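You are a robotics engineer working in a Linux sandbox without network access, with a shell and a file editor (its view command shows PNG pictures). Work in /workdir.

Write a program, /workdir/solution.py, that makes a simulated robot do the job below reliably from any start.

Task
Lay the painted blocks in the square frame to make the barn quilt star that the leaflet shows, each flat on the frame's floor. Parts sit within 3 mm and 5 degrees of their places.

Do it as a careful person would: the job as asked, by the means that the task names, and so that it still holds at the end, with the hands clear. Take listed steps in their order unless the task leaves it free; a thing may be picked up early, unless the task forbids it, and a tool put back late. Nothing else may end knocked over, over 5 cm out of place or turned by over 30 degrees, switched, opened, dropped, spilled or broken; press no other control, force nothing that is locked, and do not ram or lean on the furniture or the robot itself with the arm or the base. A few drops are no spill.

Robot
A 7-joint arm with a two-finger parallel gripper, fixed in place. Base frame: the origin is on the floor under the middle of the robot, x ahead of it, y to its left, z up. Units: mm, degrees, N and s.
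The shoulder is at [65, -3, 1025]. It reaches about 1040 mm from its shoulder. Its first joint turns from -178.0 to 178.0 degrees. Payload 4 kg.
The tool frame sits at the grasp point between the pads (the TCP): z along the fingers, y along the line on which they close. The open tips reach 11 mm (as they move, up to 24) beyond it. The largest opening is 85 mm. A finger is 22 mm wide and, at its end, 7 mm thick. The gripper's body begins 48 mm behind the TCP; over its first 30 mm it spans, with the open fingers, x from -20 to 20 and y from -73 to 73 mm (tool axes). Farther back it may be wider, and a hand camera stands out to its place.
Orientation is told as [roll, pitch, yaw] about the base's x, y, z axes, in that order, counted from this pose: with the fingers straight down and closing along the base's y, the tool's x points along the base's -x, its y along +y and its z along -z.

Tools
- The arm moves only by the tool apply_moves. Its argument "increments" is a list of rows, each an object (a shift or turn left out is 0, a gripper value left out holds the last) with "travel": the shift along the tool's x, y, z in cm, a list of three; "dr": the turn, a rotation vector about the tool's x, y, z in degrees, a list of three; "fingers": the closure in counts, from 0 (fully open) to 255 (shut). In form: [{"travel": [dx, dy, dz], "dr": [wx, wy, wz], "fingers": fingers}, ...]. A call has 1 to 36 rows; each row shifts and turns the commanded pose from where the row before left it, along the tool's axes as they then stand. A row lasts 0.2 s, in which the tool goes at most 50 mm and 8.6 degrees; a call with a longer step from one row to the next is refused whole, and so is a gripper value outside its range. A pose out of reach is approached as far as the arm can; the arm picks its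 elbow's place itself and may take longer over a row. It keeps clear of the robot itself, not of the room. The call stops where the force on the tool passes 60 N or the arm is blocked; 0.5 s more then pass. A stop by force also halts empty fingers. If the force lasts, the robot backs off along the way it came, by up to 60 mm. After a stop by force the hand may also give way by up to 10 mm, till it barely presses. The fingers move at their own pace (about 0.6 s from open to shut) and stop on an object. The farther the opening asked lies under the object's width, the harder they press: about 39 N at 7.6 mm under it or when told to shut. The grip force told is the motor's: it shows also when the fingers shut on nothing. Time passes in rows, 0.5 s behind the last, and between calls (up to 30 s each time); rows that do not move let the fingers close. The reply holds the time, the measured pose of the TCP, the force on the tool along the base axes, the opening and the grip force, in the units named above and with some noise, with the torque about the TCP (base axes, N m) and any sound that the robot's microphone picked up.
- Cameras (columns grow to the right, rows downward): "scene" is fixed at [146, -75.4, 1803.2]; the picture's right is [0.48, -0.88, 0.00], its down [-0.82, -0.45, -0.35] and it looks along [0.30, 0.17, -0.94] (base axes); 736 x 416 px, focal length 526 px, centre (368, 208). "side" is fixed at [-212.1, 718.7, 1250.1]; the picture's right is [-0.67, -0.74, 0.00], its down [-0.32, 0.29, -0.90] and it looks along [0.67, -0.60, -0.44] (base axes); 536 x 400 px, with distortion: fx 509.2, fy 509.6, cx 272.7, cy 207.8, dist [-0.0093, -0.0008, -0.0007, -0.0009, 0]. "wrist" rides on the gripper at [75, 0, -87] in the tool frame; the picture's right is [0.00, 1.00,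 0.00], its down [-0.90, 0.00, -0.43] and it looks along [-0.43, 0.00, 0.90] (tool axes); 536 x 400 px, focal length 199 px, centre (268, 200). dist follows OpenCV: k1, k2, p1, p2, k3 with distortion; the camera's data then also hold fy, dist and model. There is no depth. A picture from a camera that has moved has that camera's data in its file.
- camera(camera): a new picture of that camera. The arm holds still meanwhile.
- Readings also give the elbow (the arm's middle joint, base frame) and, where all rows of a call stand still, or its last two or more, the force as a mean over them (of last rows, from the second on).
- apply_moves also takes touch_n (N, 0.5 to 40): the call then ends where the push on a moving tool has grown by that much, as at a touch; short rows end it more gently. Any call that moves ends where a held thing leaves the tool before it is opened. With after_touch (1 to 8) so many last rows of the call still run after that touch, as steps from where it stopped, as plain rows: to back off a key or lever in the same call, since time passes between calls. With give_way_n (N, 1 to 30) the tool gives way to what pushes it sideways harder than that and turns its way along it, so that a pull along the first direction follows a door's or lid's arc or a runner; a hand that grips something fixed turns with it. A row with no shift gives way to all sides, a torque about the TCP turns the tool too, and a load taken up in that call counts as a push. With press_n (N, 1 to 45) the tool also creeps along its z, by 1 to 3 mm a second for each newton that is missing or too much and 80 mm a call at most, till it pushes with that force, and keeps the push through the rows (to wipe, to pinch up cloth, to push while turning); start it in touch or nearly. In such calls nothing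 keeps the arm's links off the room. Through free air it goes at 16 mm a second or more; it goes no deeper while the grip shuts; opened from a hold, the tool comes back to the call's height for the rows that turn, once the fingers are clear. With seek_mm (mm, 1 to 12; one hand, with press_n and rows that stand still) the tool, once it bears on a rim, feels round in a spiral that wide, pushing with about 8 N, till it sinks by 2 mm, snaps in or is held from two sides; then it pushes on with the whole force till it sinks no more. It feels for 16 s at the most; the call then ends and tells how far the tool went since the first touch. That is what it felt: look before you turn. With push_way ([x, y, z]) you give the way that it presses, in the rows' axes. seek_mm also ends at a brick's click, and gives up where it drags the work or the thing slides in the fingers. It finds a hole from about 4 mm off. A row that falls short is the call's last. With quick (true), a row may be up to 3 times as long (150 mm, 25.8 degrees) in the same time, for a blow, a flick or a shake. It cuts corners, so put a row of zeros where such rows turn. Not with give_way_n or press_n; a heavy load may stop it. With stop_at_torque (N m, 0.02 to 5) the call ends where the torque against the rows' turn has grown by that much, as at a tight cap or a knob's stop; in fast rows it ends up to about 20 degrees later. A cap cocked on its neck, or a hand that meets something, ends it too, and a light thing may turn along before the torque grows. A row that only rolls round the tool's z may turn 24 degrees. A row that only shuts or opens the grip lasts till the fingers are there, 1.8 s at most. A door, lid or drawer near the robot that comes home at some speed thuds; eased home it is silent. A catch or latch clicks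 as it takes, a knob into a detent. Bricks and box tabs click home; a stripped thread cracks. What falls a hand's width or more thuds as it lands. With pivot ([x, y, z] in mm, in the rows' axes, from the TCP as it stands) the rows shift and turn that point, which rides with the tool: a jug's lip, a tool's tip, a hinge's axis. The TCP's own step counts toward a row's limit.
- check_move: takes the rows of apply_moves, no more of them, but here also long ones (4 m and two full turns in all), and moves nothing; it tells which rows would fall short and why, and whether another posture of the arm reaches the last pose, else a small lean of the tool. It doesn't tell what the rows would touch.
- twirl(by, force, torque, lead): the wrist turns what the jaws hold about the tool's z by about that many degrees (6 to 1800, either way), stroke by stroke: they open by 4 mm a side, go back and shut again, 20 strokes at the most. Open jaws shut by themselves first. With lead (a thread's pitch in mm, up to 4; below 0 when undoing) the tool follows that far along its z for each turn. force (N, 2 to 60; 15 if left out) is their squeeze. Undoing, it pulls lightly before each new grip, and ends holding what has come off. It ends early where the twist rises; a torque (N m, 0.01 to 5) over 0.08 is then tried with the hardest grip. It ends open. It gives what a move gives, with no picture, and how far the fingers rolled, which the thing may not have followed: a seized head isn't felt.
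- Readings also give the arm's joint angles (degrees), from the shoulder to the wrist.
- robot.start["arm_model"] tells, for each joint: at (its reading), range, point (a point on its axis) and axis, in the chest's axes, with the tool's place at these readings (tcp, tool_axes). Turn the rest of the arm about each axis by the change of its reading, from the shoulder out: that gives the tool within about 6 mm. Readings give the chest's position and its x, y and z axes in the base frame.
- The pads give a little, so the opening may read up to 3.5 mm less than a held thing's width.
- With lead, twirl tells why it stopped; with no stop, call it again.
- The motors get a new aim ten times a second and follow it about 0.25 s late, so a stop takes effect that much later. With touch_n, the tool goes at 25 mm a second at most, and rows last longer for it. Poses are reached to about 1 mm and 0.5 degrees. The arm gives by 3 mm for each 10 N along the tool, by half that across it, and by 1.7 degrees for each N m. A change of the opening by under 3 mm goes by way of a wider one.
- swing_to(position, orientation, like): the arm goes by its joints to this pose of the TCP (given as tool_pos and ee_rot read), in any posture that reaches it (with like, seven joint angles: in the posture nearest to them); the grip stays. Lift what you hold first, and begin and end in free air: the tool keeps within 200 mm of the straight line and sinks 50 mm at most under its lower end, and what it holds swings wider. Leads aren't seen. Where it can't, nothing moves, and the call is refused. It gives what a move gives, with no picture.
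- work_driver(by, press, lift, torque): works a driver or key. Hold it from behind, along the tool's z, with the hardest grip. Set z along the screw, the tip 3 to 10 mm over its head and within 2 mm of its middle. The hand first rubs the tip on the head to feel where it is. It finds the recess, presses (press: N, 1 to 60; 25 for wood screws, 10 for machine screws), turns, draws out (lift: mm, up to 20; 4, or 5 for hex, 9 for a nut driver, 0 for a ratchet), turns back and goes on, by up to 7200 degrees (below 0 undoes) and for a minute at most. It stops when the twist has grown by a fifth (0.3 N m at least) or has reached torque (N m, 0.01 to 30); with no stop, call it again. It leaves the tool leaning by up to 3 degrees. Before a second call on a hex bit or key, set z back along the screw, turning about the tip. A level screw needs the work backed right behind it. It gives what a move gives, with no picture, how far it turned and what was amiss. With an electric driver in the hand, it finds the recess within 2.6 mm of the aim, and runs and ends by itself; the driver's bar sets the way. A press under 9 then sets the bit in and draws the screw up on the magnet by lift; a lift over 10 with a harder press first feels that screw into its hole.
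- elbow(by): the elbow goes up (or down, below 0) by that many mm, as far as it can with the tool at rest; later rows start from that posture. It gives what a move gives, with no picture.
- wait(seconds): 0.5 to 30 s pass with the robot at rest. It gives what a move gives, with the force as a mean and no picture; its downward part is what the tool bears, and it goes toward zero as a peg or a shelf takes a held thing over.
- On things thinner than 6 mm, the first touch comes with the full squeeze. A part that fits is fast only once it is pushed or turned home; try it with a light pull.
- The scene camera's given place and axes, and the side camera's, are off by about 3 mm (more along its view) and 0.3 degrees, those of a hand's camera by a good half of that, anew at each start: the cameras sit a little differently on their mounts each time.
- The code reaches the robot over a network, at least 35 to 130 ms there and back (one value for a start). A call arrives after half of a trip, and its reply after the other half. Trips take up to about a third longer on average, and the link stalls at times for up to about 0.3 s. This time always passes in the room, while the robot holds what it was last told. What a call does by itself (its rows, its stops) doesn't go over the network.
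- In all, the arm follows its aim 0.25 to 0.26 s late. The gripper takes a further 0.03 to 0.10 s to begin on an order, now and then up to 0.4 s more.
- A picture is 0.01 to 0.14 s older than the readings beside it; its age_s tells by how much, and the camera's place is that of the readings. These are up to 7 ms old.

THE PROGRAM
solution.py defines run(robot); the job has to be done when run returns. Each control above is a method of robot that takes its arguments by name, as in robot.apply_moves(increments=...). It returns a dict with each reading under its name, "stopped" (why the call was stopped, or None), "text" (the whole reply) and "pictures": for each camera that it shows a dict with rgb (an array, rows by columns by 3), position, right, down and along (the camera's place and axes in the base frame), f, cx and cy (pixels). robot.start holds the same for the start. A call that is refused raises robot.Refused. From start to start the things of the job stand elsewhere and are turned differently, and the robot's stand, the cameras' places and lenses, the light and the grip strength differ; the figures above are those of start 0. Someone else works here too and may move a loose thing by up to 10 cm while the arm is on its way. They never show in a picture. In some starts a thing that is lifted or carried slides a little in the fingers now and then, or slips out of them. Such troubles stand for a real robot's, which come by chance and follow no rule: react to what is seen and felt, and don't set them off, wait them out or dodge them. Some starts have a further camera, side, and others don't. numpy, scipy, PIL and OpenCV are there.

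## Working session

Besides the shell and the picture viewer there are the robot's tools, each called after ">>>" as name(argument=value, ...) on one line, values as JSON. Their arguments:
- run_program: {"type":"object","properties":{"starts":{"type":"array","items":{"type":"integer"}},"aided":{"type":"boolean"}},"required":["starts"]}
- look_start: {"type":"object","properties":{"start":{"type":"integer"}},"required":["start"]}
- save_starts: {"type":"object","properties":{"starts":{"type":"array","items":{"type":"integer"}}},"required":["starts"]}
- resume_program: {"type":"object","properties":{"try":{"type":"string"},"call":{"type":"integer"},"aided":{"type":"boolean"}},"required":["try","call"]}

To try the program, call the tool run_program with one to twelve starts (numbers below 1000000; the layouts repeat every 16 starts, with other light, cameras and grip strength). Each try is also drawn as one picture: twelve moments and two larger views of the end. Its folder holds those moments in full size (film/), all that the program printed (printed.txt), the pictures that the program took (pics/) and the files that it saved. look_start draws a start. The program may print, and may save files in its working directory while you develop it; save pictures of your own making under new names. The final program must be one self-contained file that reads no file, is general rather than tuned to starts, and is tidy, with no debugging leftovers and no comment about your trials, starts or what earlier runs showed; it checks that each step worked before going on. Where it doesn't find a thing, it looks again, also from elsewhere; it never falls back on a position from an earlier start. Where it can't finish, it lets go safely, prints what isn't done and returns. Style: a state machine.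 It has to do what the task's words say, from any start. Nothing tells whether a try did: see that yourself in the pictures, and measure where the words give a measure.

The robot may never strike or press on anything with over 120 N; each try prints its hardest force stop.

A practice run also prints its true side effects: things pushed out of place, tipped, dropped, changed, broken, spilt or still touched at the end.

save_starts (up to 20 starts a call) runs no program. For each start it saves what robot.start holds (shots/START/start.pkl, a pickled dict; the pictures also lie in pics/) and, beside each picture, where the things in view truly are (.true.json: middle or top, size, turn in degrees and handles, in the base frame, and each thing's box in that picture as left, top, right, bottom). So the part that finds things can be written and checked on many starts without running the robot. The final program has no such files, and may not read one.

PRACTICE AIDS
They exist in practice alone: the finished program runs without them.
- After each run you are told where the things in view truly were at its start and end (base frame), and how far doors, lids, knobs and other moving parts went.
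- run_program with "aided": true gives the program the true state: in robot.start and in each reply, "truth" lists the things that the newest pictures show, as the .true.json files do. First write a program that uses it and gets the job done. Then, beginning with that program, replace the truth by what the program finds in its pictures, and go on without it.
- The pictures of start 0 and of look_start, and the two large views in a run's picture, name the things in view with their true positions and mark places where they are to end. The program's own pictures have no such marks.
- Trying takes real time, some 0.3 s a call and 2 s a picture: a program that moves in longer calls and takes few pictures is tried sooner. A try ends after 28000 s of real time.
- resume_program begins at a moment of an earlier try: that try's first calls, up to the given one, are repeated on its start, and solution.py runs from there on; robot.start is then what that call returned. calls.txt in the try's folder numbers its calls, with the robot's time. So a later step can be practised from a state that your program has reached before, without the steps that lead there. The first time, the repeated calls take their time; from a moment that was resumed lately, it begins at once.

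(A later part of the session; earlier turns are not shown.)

```bash
cd /workdir; cat src/3_arm.py src/4_scene.py src/5_plan.py
```

```text
# ---------------------------------------------------------------- the arm

class Slipped(Exception):
    """The held block has left the fingers."""


class Blocked(Exception):
    """The arm could not go where it was sent."""


def hand_pose(place, yaw, tilt=(0, 0, 0)):
    return pose_of(place, yaw, tilt) @ FINGERS_DOWN


class Arm:
    """Moves the hand through poses and keeps the newest readings."""

    def __init__(self, robot):
        self.robot = robot
        start = robot.start
        joints = start["arm_model"]
        points = np.array(joints["point"]) @ np.array(start["chest axes"]) + start["chest position"]
        self.shoulder = np.append(points[0, :2], points[1, 2])
        self.held_width = 0.0
        self.take(start)
        self.aim = self.pose.copy()

    def take(self, reply):
        self.reply = reply
        self.pose = np.eye(4)
        self.pose[:3, :3] = Rotation.from_euler("xyz", reply["ee_rot"], degrees=True).as_matrix()
        self.pose[:3, 3] = reply["tool_pos"]
        self.pose = self.pose @ FINGERS_DOWN
        self.opening = reply["opening"]
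        self.joints = np.array(reply["joint angles"])

    def bearing(self, place):
        """The direction and the distance of a place from the first joint's axis."""
        offset = np.asarray(place)[..., :2] - self.shoulder[:2]
        return np.degrees(np.arctan2(offset[..., 1], offset[..., 0])), norm(offset)

    def twist(self, pose):
        """The last joint's angle at a pose, with the elbow up: 0 has the camera on the far side."""
        return wrap(180 + yaw_of(pose @ FINGERS_DOWN) - self.bearing(pose[:3, 3])[0])

    def facing(self, place, twist, lean=0.0):
        """The hand at a place with this twist, its fingers leaning outward by lean."""
        bearing = self.bearing(place)[0]
        return hand_pose(place, bearing + twist - 180, lean * heading(bearing - 90))

    def stretch(self, pose):
        """The distance from the shoulder to the wrist."""
        return norm(pose[:3, 3] - 309.5 * pose[:3, 2] - self.shoulder)

    def reaches(self, pose):
        return 272 < self.stretch(pose) < 715

    def between(self, start, end, step, turn=8.0):
        """Poses from start to end, the last joint turning the way that stays within its range."""
        (yaw, tilt), (end_yaw, end_tilt) = (yaw_and_tilt(pose @ FINGERS_DOWN) for pose in (start, end))
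        swing = wrap(end_yaw - yaw)
        if abs(swing) > 5:
            swing = self.twist(end) - self.twist(start) + self.bearing(end[:3, 3])[0] - self.bearing(start[:3, 3])[0]
        shift = end[:3, 3] - start[:3, 3]
        count = int(np.ceil(max(norm(shift) / step, np.hypot(swing, norm(end_tilt - tilt)) / turn, 1e-6)))
        return [hand_pose(start[:3, 3] + t * shift, yaw + t * swing, tilt + t * (end_tilt - tilt))
                for t in np.arange(1, count + 1) / count]

    def move(self, *targets, step=40.0, opening=None, touch=None):
        """Goes through the targets. With touch (N) it stops at a contact, and returns whether there was one."""
        path = [self.aim]
        for target in targets:
            path += self.between(path[-1], target, step)
        path += [path[-1]] * (0 if touch else 1)
        options = {"touch_n": touch} if touch else {}
        while len(path) > 1:
            leg, path = path[:37], path[36:]
            rows = [self.row(before, after, opening) for before, after in zip(leg, leg[1:])]
            self.take(self.robot.apply_moves(increments=rows, **options))
            why = self.reply["stopped"] or ("out of reach" if "out of reach" in self.reply["text"] else "")
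            self.aim = self.pose.copy() if why else leg[-1]
            if "left the tool" in why or self.opening < self.held_width - 8:
                raise Slipped
            if "as much as was asked" in why:
                return True
            if why:
                raise Blocked(why)
        return False

    def row(self, before, after, opening):
        relative = inverse(before) @ after
        row = {"travel": (relative[:3, 3] / 10).tolist(),
               "dr": Rotation.from_matrix(relative[:3, :3]).as_rotvec(degrees=True).tolist()}
        if opening is not None:
            row["fingers"] = int(round(np.interp(opening, OPENINGS, COUNTS)))
        return row

    def settle(self, target, within=0.4, tries=6):
        """Corrects the aim in free air until the readings agree with the target."""
        for _ in range(tries):
            error = difference(target, self.pose)
            if norm(error[:2]) < within and abs(error[2]) < 2 * within and norm(error[3:]) < 1.2 * within:
                break
            self.aim = nudged(self.aim, 0.7 * difference(self.pose, self.aim))
            self.move(target, step=10)

    def fingers(self, opening):
        self.take(self.robot.apply_moves(increments=[{"fingers": int(round(np.interp(opening, OPENINGS, COUNTS)))}]))

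    def unwind(self, pose):
        """Goes to a pose in free air by the joints, into the elbow-up posture."""
        yaw_pitch = Rotation.from_matrix((pose @ FINGERS_DOWN)[:3, :3]).as_euler("xyz", degrees=True)
        like = [self.bearing(pose[:3, 3])[0], 20, 0, 80, 0, 80, self.twist(pose)]
        try:
            self.take(self.robot.swing_to(position=pose[:3, 3].tolist(), orientation=yaw_pitch.tolist(),
                                          like=[float(angle) for angle in like]))
            self.aim = self.pose.copy()
        except self.robot.Refused:
            self.move(pose)


# ---------------------------------------------------------------- what is on the table

def pattern(*parts):
    """Points, each with a score for every colour that a picture may show there."""
    scores = [[values.get(colour, 0.0) for colour in range(8)] for points, values in parts for _ in points]
    return np.vstack([points for points, _ in parts]), np.array(scores)


FRAME_PATTERN = pattern(
    (at_height(np.vstack([along_outline(square(FRAME_SIDE - inset), 14) for inset in (10, 28)]), RIM_HEIGHT),
     {DARK: 1, PALE: 0.3, TABLE: -2, WOOD: -0.5}),
    (at_height(np.vstack([along_outline(square(side), 20) for side in (90, 160)]), RIM_HEIGHT),
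     {WOOD: 1, RED: 1, BLUE: 1, YELLOW: 1, PALE: 0.3, TABLE: -2, DARK: -0.5}),
    (at_height(along_outline(square(FRAME_SIDE + 14), 14), RIM_HEIGHT), {TABLE: 1, WOOD: 0.3, DARK: -0.5}))
BORDER = along_outline(SHEET * [0.975, 0.965] + [0, 5], 10)
AROUND = along_outline(SHEET * [1.03, 1.04] - [0, 6], 10)
LEAFLET_PATTERN = pattern(
    (on_sheet(BORDER[BORDER[:, 1] < 200]), {PALE: 1, DARK: 0.5, TABLE: -2}),
    (on_sheet(over_outline(SHEET, 45, 20)), {PALE: 0.5, DARK: 0.5, RED: 1, BLUE: 1, WOOD: 0.5, TABLE: -2}),
    (on_sheet(AROUND[AROUND[:, 1] < 200]), {TABLE: 1, PALE: -0.5}))


def pattern_score(views, marks):
    points, scores = marks
    return lambda poses: sum(scores[np.arange(len(points)), view.label_at(view.project(apply(poses, points)))].sum(axis=1)
                             for view in views)


def agreement(view, marks, pose, others):
    """The share of a pattern that is in sight, and its mean score there."""
    points, scores = apply(pose, marks[0]), marks[1]
    seen = view.sees(points, others)
    return seen.mean(), scores[seen, view.label_at(view.project(points[seen]))].sum() / max(seen.sum(), 1)


def blobs(mask, least):
    """The pixels (column, row) of each patch of a mask, the largest first."""
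    mask = cv2.morphologyEx(mask.astype(np.uint8), cv2.MORPH_OPEN, np.ones((3, 3), np.uint8))
    _, numbers, stats, _ = cv2.connectedComponentsWithStats(mask, connectivity=4)
    order = [k for k in np.argsort(-stats[:, 4]) if k and stats[k, 4] >= least]
    return [np.argwhere(numbers == k)[:, ::-1] for k in order]


class Scene:
    """The frame, the leaflet and the blocks, kept up to date from each picture."""

    def __init__(self):
        self.frame = self.leaflet = None
        self.blocks = []
        self.spots = np.stack(np.meshgrid(*[np.arange(-1100.0, 1101, 10)] * 2), axis=-1)
        self.tabletop = np.zeros(self.spots.shape[:2], bool)

    @property
    def table(self):
        return self.frame.place[2]

    def things(self, *but):
        return [thing for thing in [self.frame, self.leaflet, *self.blocks] if thing and thing not in but]

    def in_frame(self, point, margin=0.0):
        return abs(apply(inverse(self.frame.pose), point)[:2]).max() < FRAME_OPENING / 2 + margin

    def in_front_of(self, block):
        """The things that may hide a block's top."""
        return self.things(block, self.frame if self.in_frame(block.place, 20) else None)

    def find_frame(self, view):
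        """Finds the empty frame, and from its size the table's height."""
        for pixels in blobs(view.labels == WOOD, 800):
            corners = view.on_level(pixels, view.eye[2] - 100)
            middle, sides, yaw = cv2.minAreaRect(corners[:, :2].astype(np.float32))
            depth = 100 * FRAME_OPENING / max(sides)
            if min(sides) < 0.75 * max(sides) or not 200 < depth < 800:
                continue
            place = view.eye + (np.append(middle, corners[0, 2]) - view.eye) * depth / 100 - FLOOR_HEIGHT * UP
            pose, _ = search(pattern_score([view], FRAME_PATTERN), pose_of(place, yaw), [25, 25, 30, 0, 0, 10])
            fit = Fit(Thing(FRAME, pose), [view], [], [10, 10, 20, 0, 0, 5])
            share, score = agreement(view, FRAME_PATTERN, fit.pose, [])
            if share > 0.85 and score > 0.7 and fit.support > 0.6:
                self.frame = Thing(FRAME, fit.pose)
                return

    def find_leaflet(self, view):
        """Finds the leaflet, which stands behind the frame and faces the robot."""
        score = pattern_score([view], LEAFLET_PATTERN)
        bearing = np.degrees(np.arctan2(self.frame.place[1], self.frame.place[0]))
        pose, _ = search(score, pose_of(self.frame.place + 230 * heading(bearing), bearing), [280, 280, 0, 0, 0, 60], 6000)
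        pose, _ = search(score, pose, [30, 30, 0, 0, 0, 8])
        share, score = agreement(view, LEAFLET_PATTERN, pose, [])
        if share > 0.7 and score > 0.7:
            self.leaflet = Thing(LEAFLET, pose)

    def update(self, view, held=None):
        self.tabletop |= view.label_at(view.project(np.dstack([self.spots, np.full(self.tabletop.shape, self.table)]))) == TABLE
        self.follow_leaflet(view)
        self.follow_frame(view, held)
        for block in self.blocks[:]:
            if block is not held:
                self.follow_block(view, block)
        for kind in (CENTRE, POINT, CORNER, SIDE):
            self.find_blocks(view, kind)

    def follow_leaflet(self, view):
        others = self.things(self.leaflet)
        share, score = agreement(view, LEAFLET_PATTERN, self.leaflet.pose, others)
        if share > 0.3 and score < 0.55:
            pose, _ = search(pattern_score([view], LEAFLET_PATTERN), self.leaflet.pose, [110, 110, 0, 0, 0, 25], 3000)
            share, score = agreement(view, LEAFLET_PATTERN, pose, others)
            if share > 0.3 and score > 0.75:
                self.leaflet.pose = pose

    def follow_frame(self, view, held):
        """Fits the frame anew, and moves the blocks in it along. frame.sure tells whether this view pinned it down."""
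        frame = self.frame
        inside = [block for block in self.blocks if block is not held and self.in_frame(block.place, 20)]
        others = self.things(frame, *inside)
        frame.sure = False
        if agreement(view, FRAME_PATTERN, frame.pose, others)[0] < 0.2:
            return
        for moved in (False, True):
            pose = frame.pose
            if moved:
                pose, _ = search(pattern_score([view], FRAME_PATTERN), pose, [120, 120, 0, 0, 0, 45], 5000, 7)
            shift = pose @ inverse(frame.pose)
            carried = [Thing(block.kind, shift @ block.pose) for block in inside]
            fit = Fit(Thing(FRAME, pose), [view], others + carried, [4, 4, 0, 0, 0, 2], (6, 3, 1.5))
            share, score = agreement(view, FRAME_PATTERN, fit.pose, others)
            pinned = norm(fit.doubt[:2]) < 1.0
            if score > 0.65 and fit.support > 0.4 and (not moved or pinned and share > 0.25):
                if pinned:
                    self.move_frame(fit.pose, inside)
                    frame.sure = norm(fit.doubt[:2]) < 0.5
                return

    def move_frame(self, pose, inside):
        shift = pose @ inverse(self.frame.pose)
        for thing in [self.frame, *inside]:
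            thing.pose = shift @ thing.pose

    def showing(self, view, block):
        """The share of a block's top that is in sight, and the share of that which has its colour."""
        probes = apply(block.pose, block.kind.probes)
        seen = view.sees(probes, self.in_front_of(block))
        right = view.label_at(view.project(probes[seen])) == block.kind.probe_colours[seen]
        if block.kind is CENTRE:
            right |= view.label_at(view.project(probes[seen])) == YELLOW
        return seen.mean(), right.sum() / max(seen.sum(), 1)

    def follow_block(self, view, block):
        """Refines a block's pose, or forgets it if it is no longer there."""
        share, right = self.showing(view, block)
        distance = norm(block.place - view.eye)
        if share < 0.6 or right > 0.9 and distance > max(1.1 * block.seen_from, 220):
            return
        if right < 0.6 and (distance < 1.5 * block.seen_from or right < 0.3):
            self.blocks.remove(block)
        elif tilt_of(block.pose) < 2 and (self.frame.sure or not self.in_frame(block.place)):
            fit = Fit(block, [view], self.things(block), (0.5 if self.in_frame(block.place) else 3) * ON_A_LEVEL)
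            if fit.support < 0.6 and not self.in_frame(block.place):
                fit = self.fit_flat(view, block, 12, 25)
            if fit.support > 0.6:
                block.pose, block.sure, block.seen_from = fit.pose, True, distance
            elif share > 0.9 and distance < 220 and not self.in_frame(block.place):
                block.sure = False

    def follow_held(self, view, block):
        """Refines the pose of the block in the fingers, where it may have slid or turned."""
        others = self.things(block)
        fit = Fit(block, [view], others, [1.5, 1.5, 0.3, 0.3, 0.3, 2])
        free = Fit(block, [view], others, [3, 3, 3, 5, 5, 5], (5, 3, 2, 1.5))
        if max(fit.support, free.support) < 0.6:
            pose, _ = search(self.outline_score([view], block), block.pose, [10, 10, 8, 15, 15, 10], 1500, 8)
            free = max(free, Fit(Thing(block.kind, pose), [view], others, [2, 2, 2, 4, 4, 4]), key=lambda fit: fit.support)
        fit = free if free.support > fit.support + 0.12 else fit
        if fit.support > 0.45:
            block.pose = fit.pose

    def free_spots(self, block, arm):
        """Places on the table with room for a block and the open fingers, the best first."""
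        inland = cv2.distanceTransform(self.tabletop.astype(np.uint8), cv2.DIST_L2, 3) * 10
        spots = at_height(self.spots[inland > 25], self.table + 5)
        room = np.min([thing.distance(spots) for thing in self.things(block)] + [inland[inland > 25] + 10], axis=0)
        reach = arm.bearing(spots)[1]
        value = 6 * np.minimum(room, block.kind.radius + 35) - 0.2 * norm(spots - block.place) - 3 * np.maximum(abs(reach - 480) - 140, 0)
        return spots[np.argsort(-value)[:40], :2]

    def outline_score(self, views, block):
        """Scores poses of a block by how well its outline takes in the unexplained pixels of its colour."""
        others = self.in_front_of(block)
        sums = []
        for view in views:
            covered = view.covered_by(others)
            for solid in block.kind.solids:
                own = view.labels == solid.colour
                weights = np.where(own, 1.0, np.where(covered, -0.2, -1.0))
                weights[own & self.explained(view, solid.colour, block, 0) | (view.labels == HIDDEN)] = 0
                if block.kind is CENTRE and solid.colour == RED:
                    weights[view.labels == YELLOW] = 1
                sums.append((view, solid, np.pad(weights.cumsum(axis=1), ((0, 0), (1, 0)))))
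        return lambda poses: sum(view.enclosed(rows, solid, poses) for view, solid, rows in sums)

    def explained(self, view, colour, but=None, margin=2.0):
        """The pixels where a colour is no sign of a further block."""
        alike = [block for block in self.blocks if block is not but and colour in block.kind.probe_colours]
        mask = view.covered_by(alike, margin) | view.covered_by([self.leaflet], margin + 1)
        if colour == PALE:
            mask |= ~view.outline(at_height(self.table_outline(), self.table))
        return mask

    def table_outline(self):
        solid = cv2.erode(self.tabletop.astype(np.uint8), np.ones((3, 3), np.uint8)) > 0
        hull = cv2.convexHull(np.vstack([self.spots[solid], self.frame.place[:2]]).astype(np.float32))[:, 0]
        return along_outline(hull.astype(float), 15) if len(hull) > 2 else hull

    def fit_flat(self, view, block, reach, turn):
        pose, _ = search(self.outline_score([view], block), block.pose, [reach, reach, 0, 0, 0, turn], 100 + 3 * turn)
        return Fit(Thing(block.kind, pose), [view], self.things(block), 3 * ON_A_LEVEL)

    def find_blocks(self, view, kind):
        """Adds the blocks of a kind that the view shows and that are not known yet."""
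        solid = kind.solids[-1]
        top = cv2.contourArea(solid.corners[-len(solid.corners) // 2:, :2].astype(np.float32))
        for pixels in blobs((view.labels == solid.colour) & ~self.explained(view, solid.colour), 25):
            middle = view.on_level(pixels.mean(axis=0), self.table + FLOOR_HEIGHT + solid.middle[2])
            level = self.table + FLOOR_HEIGHT * self.in_frame(middle)
            middle = view.on_level(pixels.mean(axis=0), level + solid.middle[2])
            depth = (middle - view.eye) @ view.pose[:3, 2]
            size = len(pixels) * (depth / view.focal) ** 2 / top
            if not 0.3 < size < 7 or norm(middle - view.eye) > 2.3 * (view.eye[2] - level):
                continue
            if kind is not CENTRE and not self.on_table(view, pixels):
                continue
            block = Thing(kind, pose_of([*middle[:2], level]), seen_from=norm(middle - view.eye))
            fit = self.fit_flat(view, block, 25, 180 // len(kind.turns))
            block.pose, block.sure = fit.pose, fit.support > 0.6
            share, right = self.showing(view, block)
            if share > 0.55 and right > (0.7 if block.sure else 0.5) and (kind is not SIDE or fit.support > 0.45):
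                self.add(block)

    def add(self, block):
        """Takes a block in, unless it would share its room with one that is better known."""
        rivals = [other for other in self.blocks
                  if min(other.distance(block.middle), block.distance(other.middle)) < 0]
        if block.kind is CENTRE and block.sure or all(block.sure and not other.sure for other in rivals):
            self.blocks = [other for other in self.blocks if other not in rivals] + [block]

    def on_table(self, view, pixels):
        """Whether a patch is set in the table or the frame, and is neither part of the room nor of the centre block."""
        patch = np.zeros(view.labels.shape, np.uint8)
        patch[pixels[:, 1], pixels[:, 0]] = 1
        ring = (cv2.dilate(patch, np.ones((11, 11), np.uint8)) > cv2.dilate(patch, np.ones((5, 5), np.uint8)))
        ring &= (view.labels != HIDDEN) & ~view.covered_by(self.blocks, 1)
        if (view.labels[ring] == YELLOW).sum() > 5:
            return False
        return ring.sum() < 10 or ((view.labels == TABLE) | view.covered_by([self.frame]))[ring].mean() > 0.4

    def examine(self, block, views):
        """Finds a block's pose, however it lies, from several views. Returns whether its edges bear that pose out."""
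        score = self.outline_score(views, block)
        lower = pose_of((0, 0, -block.kind.height / 2))
        faces = block.kind.solids[0].normals[[0] if block.kind is CENTRE else [0, 2] if block.kind is CORNER else [0, 2, 4]]
        fits = []
        for face in faces:
            for _ in range(3):
                start = pose_of(block.middle)
                start[:3, :3] = Rotation.align_vectors([-UP], [face])[0].as_matrix()
                pose, _ = search(lambda poses: score(poses @ lower), start, [22, 22, 22, 30, 30, 180], 1500)
                pose, value = search(lambda poses: score(poses @ lower), pose, [8, 8, 8, 25, 25, 25], 200, 8)
                fits.append((value, Fit(Thing(block.kind, pose @ lower), views, self.things(block), [3, 3, 3, 6, 6, 6])))
        most = max(value for value, _ in fits)
        _, fit = max(fits, key=lambda item: item[0] / max(most, 1) + item[1].support)
        block.pose = max((fit.pose @ flip for flip in block.kind.flips), key=lambda pose: pose[2, 2])
        block.sure, block.seen_from = fit.support > 0.5, min(norm(view.eye - block.place) for view in views)
        return block.sure


# ---------------------------------------------------------------- grips, places and room for the hand

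class Grip:
    """A pose of the hand in a block's frame, with the width between the pads and a cost for choosing it.

    drop is how far above the floor the block has to be let go."""

    def __init__(self, kind, turn, lean, spot, yaw, width, depth, cost, drop=0.0):
        tips = hand_pose([*spot, kind.height - depth + 3 * abs(np.sin(np.radians(lean)))], yaw)
        self.hand = turn @ tips @ pose_of(tilt=(0, lean, 0)) @ pose_of((0, 0, -tip_reach(width)))
        self.width, self.lean, self.drop, self.cost = width, lean, drop, cost + abs(lean) / 2


def grips(kind, holds):
    """Every way to make the holds (spot, yaw, width, depth, cost): from either side, upright or leaning."""
    return sorted((Grip(kind, turn, lean, spot, yaw + side, *rest) for spot, yaw, *rest in holds for turn in kind.turns[:2]
                   for side in (0, 180) for lean in range(-48, 49, 8) if lean == 0 or len(rest) == 3),
                  key=lambda grip: grip.cost)


def leg_holds(height, cost):
    """One pad flat on a triangle's short side, the other on the opposite corner."""
    return [((side * (height / 2 - 3), -3), side * 45, height * np.sqrt(2), 9, cost) for side in (-1, 1)]


# The red triangles meet apex to apex, so the second of a pair is held by its two sharp corners. The last has
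# neighbours at both; it is held by its very top, lowered well into its gap and let go the rest of the way.
GRIPS = {
    CORNER: grips(CORNER, [((shift, 0), 0, 44, 8, abs(shift) / 3) for shift in (0, -10, 10)]),
    SIDE: grips(SIDE, [((0, 0), 0, 43.3, 8, 0)] + leg_holds(43, 12)),
    CENTRE: grips(CENTRE, [((0, 0), 45, 44, 13, 0)]),
    POINT: grips(POINT, [((0, 0), 0, 30.4, 8, 0), ((0, -16.5), 90, 58.5, 9, 3), ((0, -9), 90, 58.5, 9, 5),
                         ((0, 0), 0, 30.4, 5, 40, 6.0)] + leg_holds(30, 12)),
}


class Slot:
    """A block's place in the frame."""

    def __init__(self, kind, spot, yaw, quarter):
        self.kind, self.local = kind, pose_of(yaw=quarter) @ pose_of([*spot, FLOOR_HEIGHT], yaw)
        self.tight = True

    def error(self, frame, block):
        """The step that would take a block from this place to where it is."""
        steps = [difference(block.pose, frame.pose @ self.local @ turn) for turn in self.kind.turns]
        return min(steps, key=lambda step: norm(step[3:]))


def star():
    """The places in the leaflet's order, the red points going once round the star."""
    side = 2 * UNIT - (GAP + SIDE.corners[:, 0].max()) / 2
    inward = UNIT / 2 - (GAP + POINT.corners[:, 0].max()) / np.sqrt(8)
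    return ([Slot(CORNER, (1.5 * UNIT, 1.5 * UNIT), 0, quarter) for quarter in QUARTERS]
            + [Slot(SIDE, (side, 0), 90, quarter) for quarter in QUARTERS] + [Slot(CENTRE, (0, 0), 0, 0)]
            + [Slot(POINT, spot, yaw, quarter) for quarter in QUARTERS
               for spot, yaw in (((UNIT + inward, UNIT - inward), 45), ((UNIT - inward, UNIT + inward), -135))])


@functools.lru_cache(maxsize=None)
def hand_shape(opening):
    """The faces of the hand's convex parts, where each part's faces begin, and the corners."""
    parts = [np.vstack(part) for part in gripper_parts(opening)]
    parts.append(np.vstack([slab(76, -50, 50, z) for z in (-70, -350)]) + [26, 0, 0])
    faces = [np.unique(ConvexHull(part).equations.round(5), axis=0) for part in parts]
    return np.vstack(faces), np.cumsum([0] + [len(part) for part in faces[:-1]]), np.vstack(parts)


class Obstacles:
    """The surfaces that the hand has to keep clear of."""

    PLENTY = 8.0

    def __init__(self, scene, *but):
        self.table = scene.table
        self.leaflet = apply(scene.leaflet.pose, LEAFLET.surface)
        self.points = np.vstack([apply(thing.pose, thing.kind.surface) for thing in scene.things(scene.leaflet, *but)])

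    def gap(self, points, hand, opening):
        faces, starts, _ = hand_shape(round(opening))
        local = apply(inverse(hand), points)
        local = local[(abs(local[:, :2]) < 135).all(axis=1) & (local[:, 2] < 55)]
        return np.maximum.reduceat(local @ faces[:, :3].T + faces[:, 3], starts, axis=1).min() if len(local) else np.inf

    def from_leaflet(self, hand, opening):
        return self.gap(self.leaflet, hand, opening) - 14

    def room(self, hand, opening):
        """The gap between the hand at this pose and the nearest thing, up to PLENTY."""
        lowest = apply(hand, hand_shape(round(opening))[2])[:, 2].min()
        high = self.points[self.points[:, 2] > lowest - self.PLENTY]
        return min(self.PLENTY, 1.5 * (lowest - self.table), self.gap(high, hand, opening), self.from_leaflet(hand, opening))

    def top_near(self, place, radius):
        return self.points[norm(self.points[:, :2] - place[:2]) < radius, 2].max(initial=self.table)


def gaps_around(scene, block, poses):
    """For each pose of a block in the frame, its gaps to the walls and to each neighbour."""
    solid = block.kind.solids[0]
    corners = apply(poses, solid.corners)
    gaps = list(FRAME_OPENING / 2 - abs(apply(inverse(scene.frame.pose) @ poses, solid.corners)[..., :2]).max(axis=1).T)
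    for other in scene.blocks:
        if other is not block and norm(other.place - poses[0, :3, 3]) < other.kind.radius + block.kind.radius:
            body = other.kind.solids[0]
            theirs = apply(inverse(poses), apply(other.pose, body.corners))
            ours = apply(inverse(other.pose), corners.reshape(-1, 3)).reshape(corners.shape)
            gaps.append(np.maximum((ours @ body.normals[2:].T - body.offsets[2:]).min(axis=1).max(axis=1),
                                   (theirs @ solid.normals[2:].T - solid.offsets[2:]).min(axis=1).max(axis=1)))
    return np.array(gaps)


def best_seat(scene, block, nominal):
    """The pose close to the nominal one that keeps the most room to the walls and to the neighbours as they lie."""
    def score(poses):
        tight = np.maximum(GAP - gaps_around(scene, block, poses), 0)
        away = ((apply(poses, block.kind.corners) - apply(nominal, block.kind.corners)) ** 2).sum(axis=-1).mean(axis=-1)
        return -(tight ** 2).sum(axis=0) - 0.3 * away

    return search(score, nominal, [1.2, 1.2, 0, 0, 0, 1.5], 150, 4)[0]
```

```bash
cd /workdir; cat src/6_job.py
```

```text
# ---------------------------------------------------------------- the job

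class GiveUp(Exception):
    """The job cannot be finished."""


class Job:
    """The state machine: each state is a method that returns the next state."""

    TWIST_LIMIT = 165
    TOUCH = 2.5
    RETRIES = [(0, 0), (0, 0), (0.7, 0), (-0.7, 0), (0, 0.7), (0, -0.7), (0.9, 0.9), (-0.9, -0.9), (0.9, -0.9), (-0.9, 0.9)]

    def __init__(self, robot):
        self.robot, self.arm, self.scene = robot, Arm(robot), Scene()
        picture = robot.start["pictures"]["wrist"]
        camera = pose_of(picture["position"])
        camera[:3, :3] = Rotation.from_matrix(np.transpose([picture[axis] for axis in ("right", "down", "along")])).as_matrix()
        self.mount = inverse(self.arm.pose) @ camera
        self.table_tint = np.array([-0.05, -0.22])
        self.slots = star()
        self.slot = self.block = self.grip = self.in_hand = self.view = None
        self.direct, self.opening = True, 85.0
        self.tries = collections.Counter()

    def run(self):
        state = self.begin
        while state:
            try:
                try:
                    self.count("step", 900)
                    state = state()
                except Slipped:
                    state = self.recover_from_slip
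                except (Blocked, self.robot.Refused):
                    self.count("stop of the arm", 15)
                    state = self.back_off
            except GiveUp as reason:
                state = self.give_up(reason)

    def count(self, what, limit):
        self.tries[what] += 1
        if self.tries[what] > limit:
            raise GiveUp(f"too many tries: {what}")

    # ---- looking and travelling

    def picture(self):
        picture = self.robot.camera(camera="wrist")["pictures"]["wrist"]
        self.view = View(picture, self.arm.pose, self.arm.opening, self.mount, self.table_tint)
        self.table_tint = self.view.table_tint
        return self.view

    def look(self):
        """Takes a picture and brings the scene, and the held block's place in the hand, up to date."""
        view = self.picture()
        held = self.block if self.in_hand is not None else None
        if held:
            held.pose = self.arm.pose @ self.in_hand
            self.scene.follow_held(view, held)
            self.in_hand = inverse(self.arm.pose) @ held.pose
        self.scene.update(view, held)

    def obstacles(self):
        return Obstacles(self.scene, self.block if self.in_hand is not None else None)

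    def lift_needed(self, hand, obstacles, opening):
        """How much higher the hand has to be for it, and what it holds, to pass over everything here."""
        corners = apply(hand, hand_shape(round(opening))[2])
        radius = 65
        if self.in_hand is not None:
            corners = np.vstack([corners, apply(hand @ self.in_hand, self.block.kind.corners)])
            radius = max(radius, self.block.kind.radius + 35)
        top = max(obstacles.top_near(hand[:3, 3], radius), self.scene.table + CENTRE.height)
        return top + 10 - corners[:, 2].min()

    def hover(self, hand):
        return raised(hand, max(0.0, self.lift_needed(hand, self.obstacles(), 40)))

    def travel(self, end, opening=None):
        """Goes to a pose, over the things on the table and round the leaflet and the robot's own stand."""
        arm, obstacles = self.arm, self.obstacles()
        straight = [arm.aim] + arm.between(arm.aim, end, 30)
        aside = np.cross(UP, end[:3, 3] - arm.aim[:3, 3])
        aside /= max(norm(aside), 1.0)
        routes = []
        for bend in (0, -60, 60, -120, 120, -180, 180, -260, 260):
            bends = bend * np.sin(np.linspace(0, np.pi, len(straight)))
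            route = [nudged(pose, [*(aside * size), 0, 0, 0]) for pose, size in zip(straight, bends)]
            margin = min(min(obstacles.from_leaflet(self.hover_over(pose, obstacles), 85) - 10,
                             (arm.stretch(pose) - 265) / 2, (725 - arm.stretch(pose)) / 2,
                             (arm.bearing(pose[:3, 3])[1] - 230) / 2) for pose in route[1:-1] or route)
            routes.append((margin, route))
            if margin > 0:
                break
        route = max(routes, key=lambda item: item[0])[1]
        heights = np.array([pose[2, 3] + max(0.0, self.lift_needed(pose, obstacles, 40)) for pose in route])
        arm.move(*[raised(pose, height - pose[2, 3]) for pose, height in zip(route, heights)], end, opening=opening)

    def hover_over(self, hand, obstacles):
        return raised(hand, max(0.0, self.lift_needed(hand, obstacles, 40)))

    def reach_cost(self, hand):
        """What speaks against working at a pose; infinite where the arm cannot."""
        arm = self.arm
        twist = abs(arm.twist(hand))
        if not (arm.reaches(hand) and arm.reaches(raised(hand, 45))) or twist > self.TWIST_LIMIT - tilt_of(hand @ FINGERS_DOWN):
            return np.inf
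        return twist / 100 + max(0.0, twist - 130) / 8

    def looking_at(self, point, height, twist):
        """A pose within reach from which the camera, at this height over a point, has it in full view."""
        bearing, distance = self.arm.bearing(point)
        obstacles = Obstacles(self.scene)
        for short in range(0, 400, 20):
            lean = np.degrees(np.arctan2(short, height))
            hand = self.arm.facing(self.arm.shoulder * [1, 1, 0] + (max(distance, 330) - short) * heading(bearing)
                                   + (point[2] + height - 88) * UP, twist, min(lean, 35))
            hand = hand @ pose_of((-75 + 0.25 * height, 0, 0))
            if self.arm.reaches(hand) and obstacles.from_leaflet(hand, 85) > 5:
                return hand
        return self.overview(bearing)

    def overview(self, bearing, lean=12.0, distance=450.0):
        """A pose high over the table."""
        return self.arm.facing(self.arm.shoulder + distance * heading(bearing) + 85 * UP, 0, lean)

    # ---- getting ready

    def begin(self):
        arm = self.arm
        arm.move(raised(arm.aim, max(0.0, arm.shoulder[2] + 105 - arm.aim[2, 3])), opening=85)
        arm.unwind(raised(self.overview(25, 0, 400), 20))
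        return self.find_frame

    def find_frame(self):
        scene = self.scene
        for distance, lean in ((450, 12), (380, 0), (500, 22)):
            for bearing in (25, 0, 50, -30, 80, -60, -90, 110):
                self.arm.move(self.overview(bearing, lean, distance))
                scene.find_frame(self.picture())
                if scene.frame:
                    return self.find_leaflet
        raise GiveUp("the frame was not found")

    def find_leaflet(self):
        scene = self.scene
        bearing = self.arm.bearing(scene.frame.place)[0]
        for aside, lean, distance in ((0, 20, 470), (-15, 25, 500), (15, 25, 500), (0, 10, 400), (-35, 25, 450), (35, 25, 450)):
            self.arm.move(self.overview(bearing + aside, lean, distance))
            scene.find_leaflet(self.picture())
            if scene.leaflet:
                scene.update(self.view)
                return self.feel_floor
        raise GiveUp("the leaflet was not found")

    def feel_floor(self):
        """Touches the frame's floor, so that all heights are known against the fingertips."""
        self.count("feeling for the frame's floor", 6)
        arm, scene = self.arm, self.scene
        self.travel(self.looking_at(scene.frame.place, 260, 0), opening=0)
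        self.look()
        floor = arm.facing(scene.frame.place + (FLOOR_HEIGHT + tip_reach(0)) * UP, 0)
        self.travel(raised(floor, 22))
        touched = arm.move(raised(floor, -14), step=1.5, touch=self.TOUCH)
        tips = arm.pose[:3, 3] - tip_reach(0) * UP
        arm.move(raised(floor, 90))
        self.look()
        if not (touched and scene.frame.sure and scene.in_frame(tips, -20)):
            return self.feel_floor
        scene.blocks, rise = [], tips[2] - FLOOR_HEIGHT - scene.table
        for thing in scene.things():
            thing.pose = raised(thing.pose, rise)
        return self.calibrate

    def calibrate(self):
        """Finds how the camera sits on the hand, from views of the frame from all sides."""
        self.count("calibrating the camera", 5)
        views = []
        for twist, height in ((130, 215), (45, 175), (-45, 250), (-130, 175)):
            self.travel(self.looking_at(self.scene.frame.place + RIM_HEIGHT * UP, height, twist), opening=85)
            views.append(self.picture())
        mount, pose, support = fit_mount(self.scene.frame, views, [self.scene.leaflet], self.mount)
        if support < 0.55:
            self.travel(self.overview(self.arm.bearing(pose[:3, 3])[0]))
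            self.look()
            return self.calibrate
        self.mount, self.scene.frame.pose, self.scene.blocks = mount, pose, []
        for view in views:
            self.scene.update(view)
        return self.survey

    def missing(self):
        return [kind for kind in BLOCKS if sum(block.kind is kind for block in self.scene.blocks) < kind.count]

    def survey(self):
        """Looks over the table until every block is known, from other places each time round."""
        self.count("searching the table", 12)
        scene = self.scene
        bearing = self.arm.bearing(scene.frame.place)[0]
        turn = (0, 9, -9)[(self.tries["searching the table"] - 1) % 3]
        for number, (aside, lean, distance) in enumerate(((-28, 18, 470), (0, 5, 420), (28, 18, 470), (24, 30, 600), (50, 0, 430),
                                                          (-24, 30, 600), (-50, 0, 430), (0, 0, 310))):
            self.travel(self.overview(bearing + aside + turn, lean, distance), opening=85)
            self.look()
            if not self.missing() and (number >= 2 or self.tries["searching the table"] > 1):
                break
        return self.choose

    # ---- choosing what to move

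    def occupant(self, slot, shift=2.3, turn=3.8):
        """The block that lies in a slot."""
        for block in self.scene.blocks:
            if block.kind is slot.kind:
                error = slot.error(self.scene.frame, block)
                if norm(error[:2]) < shift and abs(error[2]) < 2 and norm(error[3:]) < turn:
                    return block
        return None

    def choose(self):
        scene = self.scene
        laid = [self.occupant(slot) for slot in self.slots]
        if all(laid):
            return self.inspect
        self.slot = self.slots[laid.index(None)]
        loose = [block for block in scene.blocks if block not in laid]
        strays = [block for block in loose if scene.in_frame(block.middle, 25)]
        wanted = strays or [block for block in loose if block.kind is self.slot.kind]
        if not wanted:
            return self.survey
        wanted.sort(key=lambda block: norm(block.place - scene.frame.place) + 300 * (not block.sure))
        for direct in (True, False):
            for block in wanted:
                self.block = block
                if not block.sure:
                    return self.examine
                if self.plan(direct):
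                    return self.approach
        raise GiveUp(f"no way to take hold of a {wanted[0].kind.name}")

    def seat(self, grip, obstacles):
        """The cheapest way to lay the block in its slot with a grip: its cost and the block's pose."""
        options = [(np.inf, None)]
        for turn in self.slot.kind.turns:
            pose = self.scene.frame.pose @ self.slot.local @ turn
            hand = raised(pose @ grip.hand, grip.drop)
            cost = self.reach_cost(hand)
            if cost < np.inf:
                room = obstacles.room(hand, grip.width + 4)
                options += [(cost + 3 * max(0.0, 2.5 - room), pose)] * int(room > 0.7)
        return min(options, key=lambda option: option[0])

    def plan(self, direct):
        """Chooses a grip on the block: one that also lays it in its slot, or one that only lifts it."""
        block = self.block
        if direct and block.kind is not self.slot.kind:
            return False
        obstacles = Obstacles(self.scene, block)
        best = (np.inf,)
        for grip in GRIPS[block.kind]:
            hand = block.pose @ grip.hand
            if grip.cost > best[0] or direct and (abs(grip.lean) > 16 or grip.drop and not self.slot.tight) or grip.drop and not direct:
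                continue
            cost = grip.cost + self.reach_cost(hand) + min(norm(difference(hand, self.arm.aim)[3:]) / 30, 1)
            if cost > best[0]:
                continue
            room, opening = max((obstacles.room(hand, grip.width + spare) - (12 - spare) / 4, grip.width + spare)
                                for spare in (5, 12))
            cost += 2 * max(0.0, 5 - room) + (0 if room > -0.7 else np.inf)
            if direct and cost < best[0]:
                cost += self.seat(grip, obstacles)[0]
            if cost < best[0]:
                best = (cost, grip, opening)
        if best[0] < np.inf:
            self.direct, self.grip, self.opening = direct, *best[1:]
        return best[0] < np.inf

    def examine(self):
        """Looks at a block from three sides to learn how it lies."""
        self.count("examining a block", 40)
        block, views = self.block, []
        for twist in (-100, 0, 100):
            self.travel(self.looking_at(block.middle, 170, twist), opening=85)
            views.append(self.picture())
        if not self.scene.examine(block, views):
            self.scene.blocks.remove(block)
        self.scene.update(views[-1])
        return self.choose

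    # ---- picking a block up

    def still_there(self):
        return self.block in self.scene.blocks and self.block.sure

    def approach(self):
        """Hovers over the block and makes sure of it and of the grip."""
        self.count("going for a block", 150)
        self.travel(self.hover(self.block.pose @ self.grip.hand), self.opening)
        self.look()
        if not self.still_there():
            return self.look_around
        if not self.plan(self.direct):
            return self.choose
        error = difference(self.block.pose @ self.grip.hand, self.arm.aim)
        return self.grasp if norm(error[:2]) < 15 and norm(error[3:]) < 20 else self.approach

    def look_around(self):
        """Looks from higher up at the place where a block was expected."""
        for twist in (0, 110, -110):
            if self.missing():
                self.travel(self.looking_at(self.block.middle, 290, twist), opening=85)
                self.look()
        return self.choose

    def grasp(self):
        arm, block, grip = self.arm, self.block, self.grip
        hand = block.pose @ grip.hand
        above = self.hover(hand)
        arm.move(above, raised(hand, min(above[2, 3] - hand[2, 3], 30)), opening=self.opening)
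        arm.settle(arm.aim, 1.0, 3)
        touched = arm.move(hand, step=5, touch=4)
        if not touched:
            self.look()
        if touched or not self.still_there() or norm(difference(block.pose @ grip.hand, hand)) > 4:
            arm.move(above, step=10)
            self.look()
            return self.choose if self.still_there() else self.look_around
        arm.settle(block.pose @ grip.hand, 0.5, 4)
        arm.fingers(0)
        if abs(arm.opening - grip.width) > 3:
            arm.fingers(self.opening)
            arm.move(above, step=10)
            block.sure = False
            return self.choose
        self.in_hand, arm.held_width = inverse(arm.pose) @ block.pose, grip.width
        self.look()
        arm.move(raised(arm.aim, 20), step=7)
        return self.carry if self.direct else self.put_aside

    # ---- laying it down

    def holding(self, pose):
        """The pose of the hand that has the held block at this pose."""
        return pose @ inverse(self.in_hand)

    def carry(self):
        """Brings the block over its slot, wherever the frame now stands."""
        self.count("carrying a block to the frame", 90)
        _, seat = self.seat(self.grip, self.obstacles())
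        if seat is None:
            return self.put_aside
        self.travel(self.hover(self.holding(seat)))
        self.look()
        _, seat = self.seat(self.grip, self.obstacles())
        if seat is None or norm(difference(self.hover(self.holding(seat)), self.arm.aim)) > 10:
            return self.carry
        return self.insert

    def insert(self):
        """Lowers the block into its gap, lifting and trying again where it lands on an edge."""
        arm, scene, block = self.arm, self.scene, self.block
        for offset in self.RETRIES:
            nominal = self.seat(self.grip, self.obstacles())[1]
            if nominal is None or norm(nominal[:2, 3] - block.place[:2]) > 12:
                return self.carry
            clear = self.obstacles().top_near(nominal[:3, 3], block.kind.radius + 6) - nominal[2, 3]
            clear = min(clear, block.kind.height)
            seat = nudged(best_seat(scene, block, nominal), [*offset, 0, 0, 0, 0])
            arm.move(self.holding(raised(seat, clear + 3.5)), step=8)
            self.look()
            nominal = self.seat(self.grip, self.obstacles())[1]
            if nominal is None or norm(difference(nominal, seat)) > 5:
                return self.carry
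            seat = nudged(best_seat(scene, block, nominal), [*offset, 0, 0, 0, 0])
            if self.lower(seat, clear):
                return self.release
            arm.move(raised(arm.aim, seat[2, 3] + clear + 4 - (arm.pose @ self.in_hand)[2, 3]), step=4)
            self.look()
        return self.put_aside

    def lower(self, seat, clear):
        """Takes the held block down to its seat, correcting the aim above each edge. Returns whether it got there."""
        arm, drop = self.arm, self.grip.drop
        arm.settle(self.holding(raised(seat, clear + 2.5)), 0.35)
        for height in [edge + 2 for edge in (CORNER.height, RIM_HEIGHT - FLOOR_HEIGHT, drop) if drop <= edge < clear - 1]:
            if arm.move(self.holding(raised(seat, height)), step=2.5, touch=self.TOUCH):
                return (arm.pose @ self.in_hand)[2, 3] - seat[2, 3] < drop + 4
            arm.settle(self.holding(raised(seat, height)), 0.35 if height > 5 else 0.6, 4)
        arm.move(self.holding(raised(seat, drop or -4)), step=1.2, touch=self.TOUCH)
        return True

    def release(self):
        arm, block = self.arm, self.block
        block.pose = arm.pose @ self.in_hand
        level = self.scene.table + FLOOR_HEIGHT * self.scene.in_frame(block.place)
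        block.pose = pose_of([*block.place[:2], level], yaw_of(block.pose))
        self.in_hand, arm.held_width = None, 0.0
        arm.fingers(self.grip.width + 4.5)
        arm.move(raised(arm.aim, 15), step=3)
        arm.move(raised(arm.aim, 35))
        return self.check

    def check(self):
        """Looks at the block that was just put down."""
        self.look()
        scene, block = self.scene, self.block
        if block in scene.blocks:
            fit = Fit(block, [self.view], scene.things(block), [1.5, 1.5, 0, 0, 0, 2])
            block.pose, block.sure = fit.pose, fit.support > 0.55
            if not block.sure:
                return self.examine
        return self.choose

    def put_aside(self):
        """Sets the held block down on a free part of the table, where any grip can be had on it."""
        self.count("setting a block aside", 30)
        arm, scene, block = self.arm, self.scene, self.block
        obstacles = self.obstacles()
        for spot in scene.free_spots(block, arm):
            start = yaw_of(arm.pose @ self.in_hand)
            poses = [pose_of([*spot, scene.table], start + turn) for turn in range(0, 360, 20)]
            costs = [self.reach_cost(self.holding(pose)) + 3 * (8 - obstacles.room(self.holding(pose), self.grip.width + 6))
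                     + abs(wrap(20 * k)) / 90 for k, pose in enumerate(poses)]
            if min(costs) < np.inf:
                break
        else:
            raise GiveUp("no free place on the table")
        pose = poses[int(np.argmin(costs))]
        self.travel(self.hover(self.holding(pose)))
        self.look()
        arm.move(self.holding(raised(pose, 38)))
        arm.move(self.holding(raised(pose, -5)), step=3, touch=self.TOUCH)
        if (arm.pose @ self.in_hand)[2, 3] > scene.table + 8:
            return self.put_aside
        return self.release

    # ---- troubles and the end

    def recover_from_slip(self):
        self.count("block slipped from the fingers", 25)
        arm, scene, block = self.arm, self.scene, self.block
        block.pose = pose_of([*(arm.pose @ self.in_hand)[:2, 3], scene.table])
        self.in_hand, arm.held_width = None, 0.0
        scene.blocks.remove(block)
        arm.move(raised(arm.aim, 50), step=10)
        arm.fingers(85)
        self.look()
        return self.look_around

    def back_off(self):
        arm = self.arm
        arm.move(raised(arm.aim, 60), step=15)
        if self.in_hand is not None:
            return self.put_aside
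        self.travel(self.overview(arm.bearing(arm.pose[:3, 3])[0], 0, 400))
        arm.unwind(arm.aim)
        return self.survey

    def inspect(self):
        """Checks the finished star from three sides."""
        self.count("checking the star", 6)
        for twist in (-100, 0, 100):
            self.travel(self.looking_at(self.scene.frame.place + RIM_HEIGHT * UP, 200, twist), opening=85)
            self.look()
        return self.finish if all(self.occupant(slot) for slot in self.slots) else self.choose

    def finish(self):
        self.travel(self.overview(self.arm.bearing(self.scene.frame.place)[0], 0, 380))
        print("The star is laid.")

    def give_up(self, reason):
        print(f"Not finished ({reason}).")


def run(robot):
    Job(robot).run()
```

```bash
cd /workdir; cat dev/debug.py dev/core.py build.sh; ls dev runs/011_start2 | head -60
```

```text
# ======== development trace (not part of the final program)
import pickle, time, traceback
class Tap:
    def __init__(s,robot): s.r=robot; s.start=robot.start; s.Refused=robot.Refused; s.n=0; s.truth=robot.start.get('truth'); s.log=[]; s.job=None; s.out=open('trace.txt','w')
    def P(s,*x): print(s.n,*x,file=s.out,flush=True)
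    def __getattr__(s,name):
        f=getattr(s.r,name)
        def g(**k):
            s.n+=1; o=f(**k)
            if o.get('truth'): s.truth=o['truth']
            if o.get('stopped'): s.P('   stop',o['stopped'][:90],o.get('tool_pos'),o.get('contact_force'))
            if name!='camera':
                if 'out of reach' in o['text']: s.P('   REACH',o['text'][o['text'].index('out of reach'):][:200],o['joint angles'])
                for l in o['text'].split('\n'):
                    if 'sound' in l or 'heard' in l: s.P('   ',l[:100])
            s.log.append(dict(n=s.n,call=name,**{k:o.get(k) for k in('clock','tool_pos','ee_rot','opening','joint angles','stopped','contact_force','truth')}))
            return o
        return g
def fmt(v): return '['+' '.join('%.1f'%x for x in np.ravel(v))+']'
def dump(t): return t and (t.kind.name,t.pose.copy(),t.sure,t.seen_from)
def run(robot):
    tap=Tap(robot); job=Job(tap); looks=[]; t0=time.time()
    def traced(name):
        f=getattr(job,name)
        def g(*a,**k):
            b=job.block; tap.P(name,'t%.0f'%job.arm.reply['clock'],*([b.kind.name[:4],fmt([*b.place,yaw_of(b.pose),tilt_of(b.pose)])] if b and name in('approach','examine','release','look_around','put_aside') else []),
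              *(['slot',job.slots.index(job.slot),'direct' if job.direct else 'ASIDE','w%.0f lean %d cost %.0f open %.0f'%(job.grip.width,job.grip.lean,job.grip.cost,job.opening)] if name=='grasp' else []),
              *([fmt(job.arm.joints)] if name in('grasp','insert') else []))
            r=f(*a,**k)
            if name=='calibrate': tap.P('   mount',fmt(job.mount[:3,3]),'frame',fmt([*job.scene.frame.place,yaw_of(job.scene.frame.pose)]))
            if name=='check' and job.direct: tap.P('   PLACED',job.slots.index(job.slot),fmt(job.slot.error(job.scene.frame,job.block)),job.block.sure,job.scene.frame.sure)
            if name=='inspect':
                for sl in job.slots:
                    o=job.occupant(sl,8,15); tap.P('   final',sl.kind.name[:4],o and fmt(sl.error(job.scene.frame,o)[[0,1,5]]))
            return r
        setattr(job,name,g)
    for name in ('begin find_frame find_leaflet feel_floor calibrate survey examine approach look_around grasp carry insert release check put_aside recover_from_slip back_off inspect finish drag topple press nudge free_block').split():
        if hasattr(job,name): traced(name)
    pic=job.picture
    def picture():
        v=pic(); s=job.scene
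        looks.append(dict(n=tap.n,hand=v.hand,opening=job.arm.opening,mount=job.mount,tint=job.table_tint,things=[dump(t) for t in [s.frame,s.leaflet,*s.blocks]],in_hand=job.in_hand,block=s.blocks.index(job.block) if job.block in s.blocks else None,truth=tap.truth))
        return v
    job.picture=picture
    lk=job.look
    def look():
        s=job.scene; f0=s.frame.pose.copy(); h0=job.in_hand; b0=list(s.blocks); lk()
        d=difference(s.frame.pose,f0)
        if norm(d)>1.5: tap.P('   frame moved',fmt(d[[0,1,5]]))
        if h0 is not None:
            d=difference(job.in_hand,h0)
            if norm(d)>1.2: tap.P('   in hand',fmt(d))
        for b in b0:
            if b not in s.blocks: tap.P('   lost',b.kind.name[:4],fmt(b.place))
        if job.tries['searching the table'] and job.block:
            for b in s.blocks:
                if b not in b0: tap.P('   new',b.kind.name[:4],fmt(b.place),b.sure)
    job.look=look
    try: job.run()
    except Exception: tap.P(traceback.format_exc()); print('CRASH',traceback.format_exc()[-300:])
    tap.P('end',dict(job.tries),'real %.0f'%(time.time()-t0)); pickle.dump(dict(looks=looks,log=tap.log),open('dev.pkl','wb'))
import glob,pickle,sys,time,json
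exec(''.join(open(f).read() for f in sorted(glob.glob('/workdir/src/[0-9]*.py'))))
np.set_printoptions(precision=2,suppress=True,linewidth=170)
NOM=np.eye(4); NOM[:3,:3]=np.array([[0,1,0],[-0.9028,0,-0.43],[-0.43,0,0.9028]]).T; NOM[:3,3]=[75,0,-87.5]
def hand_of(o):
    p=np.eye(4); p[:3,:3]=Rotation.from_euler('xyz',o['ee_rot'],degrees=True).as_matrix(); p[:3,3]=o['tool_pos']; return p@FINGERS_DOWN
def load(run,mount=NOM):
    L=pickle.load(open(f'/workdir/runs/{run}/log.pkl','rb')); out=[]
    for t,o in L:
        if o.get('pictures') and 'wrist' in o['pictures']:
            v=View(o['pictures']['wrist'],hand_of(o),o['opening'],mount,np.array([-0.05,-0.22])); v.tag=t; v.o=o; out.append(v)
    return out
KIND={'square quilt frame':FRAME,'blue square block':CORNER,'large cream triangle':SIDE,'small red triangle':POINT}
def truth(v):
    return [Thing(KIND[t['name']],pose_of(np.array(t['centre'])-[0,0,KIND[t['name']].height/2],t['yaw'])) for t in v.o['truth'] if t['name'] in KIND]
PAL=np.array([[0,0,0],[0,160,0],[255,0,0],[0,0,255],[255,255,0],[200,130,60],[80,80,80],[240,240,240]],np.uint8)
def draw(v,things,s=1,im=None):
    im=cv2.resize(v.rgb.astype(np.uint8) if im is None else im,None,fx=s,fy=s,interpolation=cv2.INTER_CUBIC)
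    for t in things:
        for so in t.kind.solids:
            P=apply(t.pose,so.corners); uv=(v.project(P)+.5)*s-.5; ok=(P-v.eye)@v.pose[:3,2]>5
            fac=(so.normals@apply(inverse(t.pose),v.eye)>so.offsets)
            for i,j in so.edges:
                onf=(abs(so.normals@so.corners[i]-so.offsets)<1e-3)&(abs(so.normals@so.corners[j]-so.offsets)<1e-3)
                if ok[i] and ok[j] and (fac&onf).any(): cv2.line(im,tuple(np.rint(uv[i]*8).astype(int).tolist()),tuple(np.rint(uv[j]*8).astype(int).tolist()),(0,255,255),1,cv2.LINE_AA,3)
    return im
def sheet(ims,n=3,name='b'):
    ims=list(ims)
    while len(ims)%n: ims.append(ims[0]*0)
    cv2.imwrite(f'/workdir/v/{name}.png',np.vstack([np.hstack(ims[i:i+n]) for i in range(0,len(ims),n)])[...,::-1])
#!/bin/bash
cd /workdir; cat src/[0-9]*.py > solution.py; [ "$1" = final ] || cat dev/debug.py >> solution.py; python -c "import ast;ast.parse(open('solution.py').read())"; wc -l solution.py
dev:
c1.py
core.py
debug.py
exp1.py
lib.py
s1.py
showlog.py
t1.py
t2.py
t3.py
t4.py
t5.py
t6.py
u1.py
u2.py
u3.py
u4.py
u5.py
u6.py
u7.py
v0.py
z1.py
z2.py

runs/011_start2:
calls.txt
dev.pkl
film
film.png
pics
printed.txt
solution.py
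trace.txt
```

```bash
cd /workdir; cat dev/u5.py; ls runs/011_start2/pics | head -5; ls runs/011_start2/pics | wc -l; ls -la --time-style=full-iso runs/006_start*/film.png runs/010_*/film.png runs/009_*/film.png runs/011*/film.png  runs/011*/solution.py runs/006*/solution.py; nproc; df -h /workdir | tail -1; du -sh runs
```

```text
from core import *
for run in ('006_start3','006_start5'):
    A=load(run); V=[v for v in A if v.tag=='cal']; T=truth(V[0]); fr=T[0]
    m,p,sup=fit_mount(fr,V,T[1:],NOM)
    for v in A: v.aim(m)
    s=Scene(); s.frame=Thing(FRAME,p); s.find_leaflet(A[0])
    for v in A[:10]: s.update(v)
    c=[b for b in s.blocks if b.kind is CENTRE][0]
    W=[v for v in A if s.showing(v,c)[0]>0.5 and norm(v.eye-c.place)<330]; print(len(W),[round(norm(v.eye-c.place)) for v in W])
    def test(ps,ph,ks,kh):
        k=block_kind('c',[(square(ps),0,ph,RED),(square(ks,45),ph,kh,YELLOW)],1); o=[t for t in s.things(c) if t.kind is not POINT]
        f=Fit(Thing(k,c.pose),W,o,3*ON_A_LEVEL); E=[v.edges(Thing(k,f.pose),o,3) for v in W]; r=edge_misses(W,E,f.pose); w=np.concatenate([e[3] for e in E])
        return np.mean(np.where(w>0,np.minimum(r**2,1),1))
    x=[88.7,18,44,36]
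    for it in range(3):
        for i in range(4):
            c_=[(test(*(x[:i]+[x[i]+d]+x[i+1:])),x[i]+d) for d in np.array([-2,-1,0,1,2])/(it+1)]; x[i]=min(c_)[1]
        print(x,min(c_)[0])
000_scene.json
000_scene.png
000_side.json
000_side.png
000_wrist.json
268
-rw-r--r-- 1 agent agent 1516304 1970-01-01 00:00:00.000000000 +0000 runs/006_start0/film.png
-rw-r--r-- 1 agent agent    5526 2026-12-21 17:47:23.708033609 +0000 runs/006_start0/solution.py
-rw-r--r-- 1 agent agent 1465506 1970-01-01 00:00:00.000000000 +0000 runs/006_start3/film.png
-rw-r--r-- 1 agent agent    5526 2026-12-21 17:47:24.043085902 +0000 runs/006_start3/solution.py
-rw-r--r-- 1 agent agent 1334285 1970-01-01 00:00:00.000000000 +0000 runs/006_start5/film.png
-rw-r--r-- 1 agent agent    5526 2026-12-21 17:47:25.263420834 +0000 runs/006_start5/solution.py
-rw-r--r-- 1 agent agent 1211703 1970-01-01 00:00:00.000000000 +0000 runs/009_start4/film.png
-rw-r--r-- 1 agent agent 1291266 1970-01-01 00:00:00.000000000 +0000 runs/009_start9/film.png
-rw-r--r-- 1 agent agent 1424244 1970-01-01 00:00:00.000000000 +0000 runs/010_start10/film.png
-rw-r--r-- 1 agent agent 1241526 1970-01-01 00:00:00.000000000 +0000 runs/010_start4/film.png
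-rw-r--r-- 1 agent agent 1421570 1970-01-01 00:00:00.000000000 +0000 runs/011_start2/film.png
-rw-r--r-- 1 agent agent   76112 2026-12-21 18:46:35.650828976 +0000 runs/011_start2/solution.py
2
/dev/vda        252G  1.9G   80G   3% /
431M	runs
```

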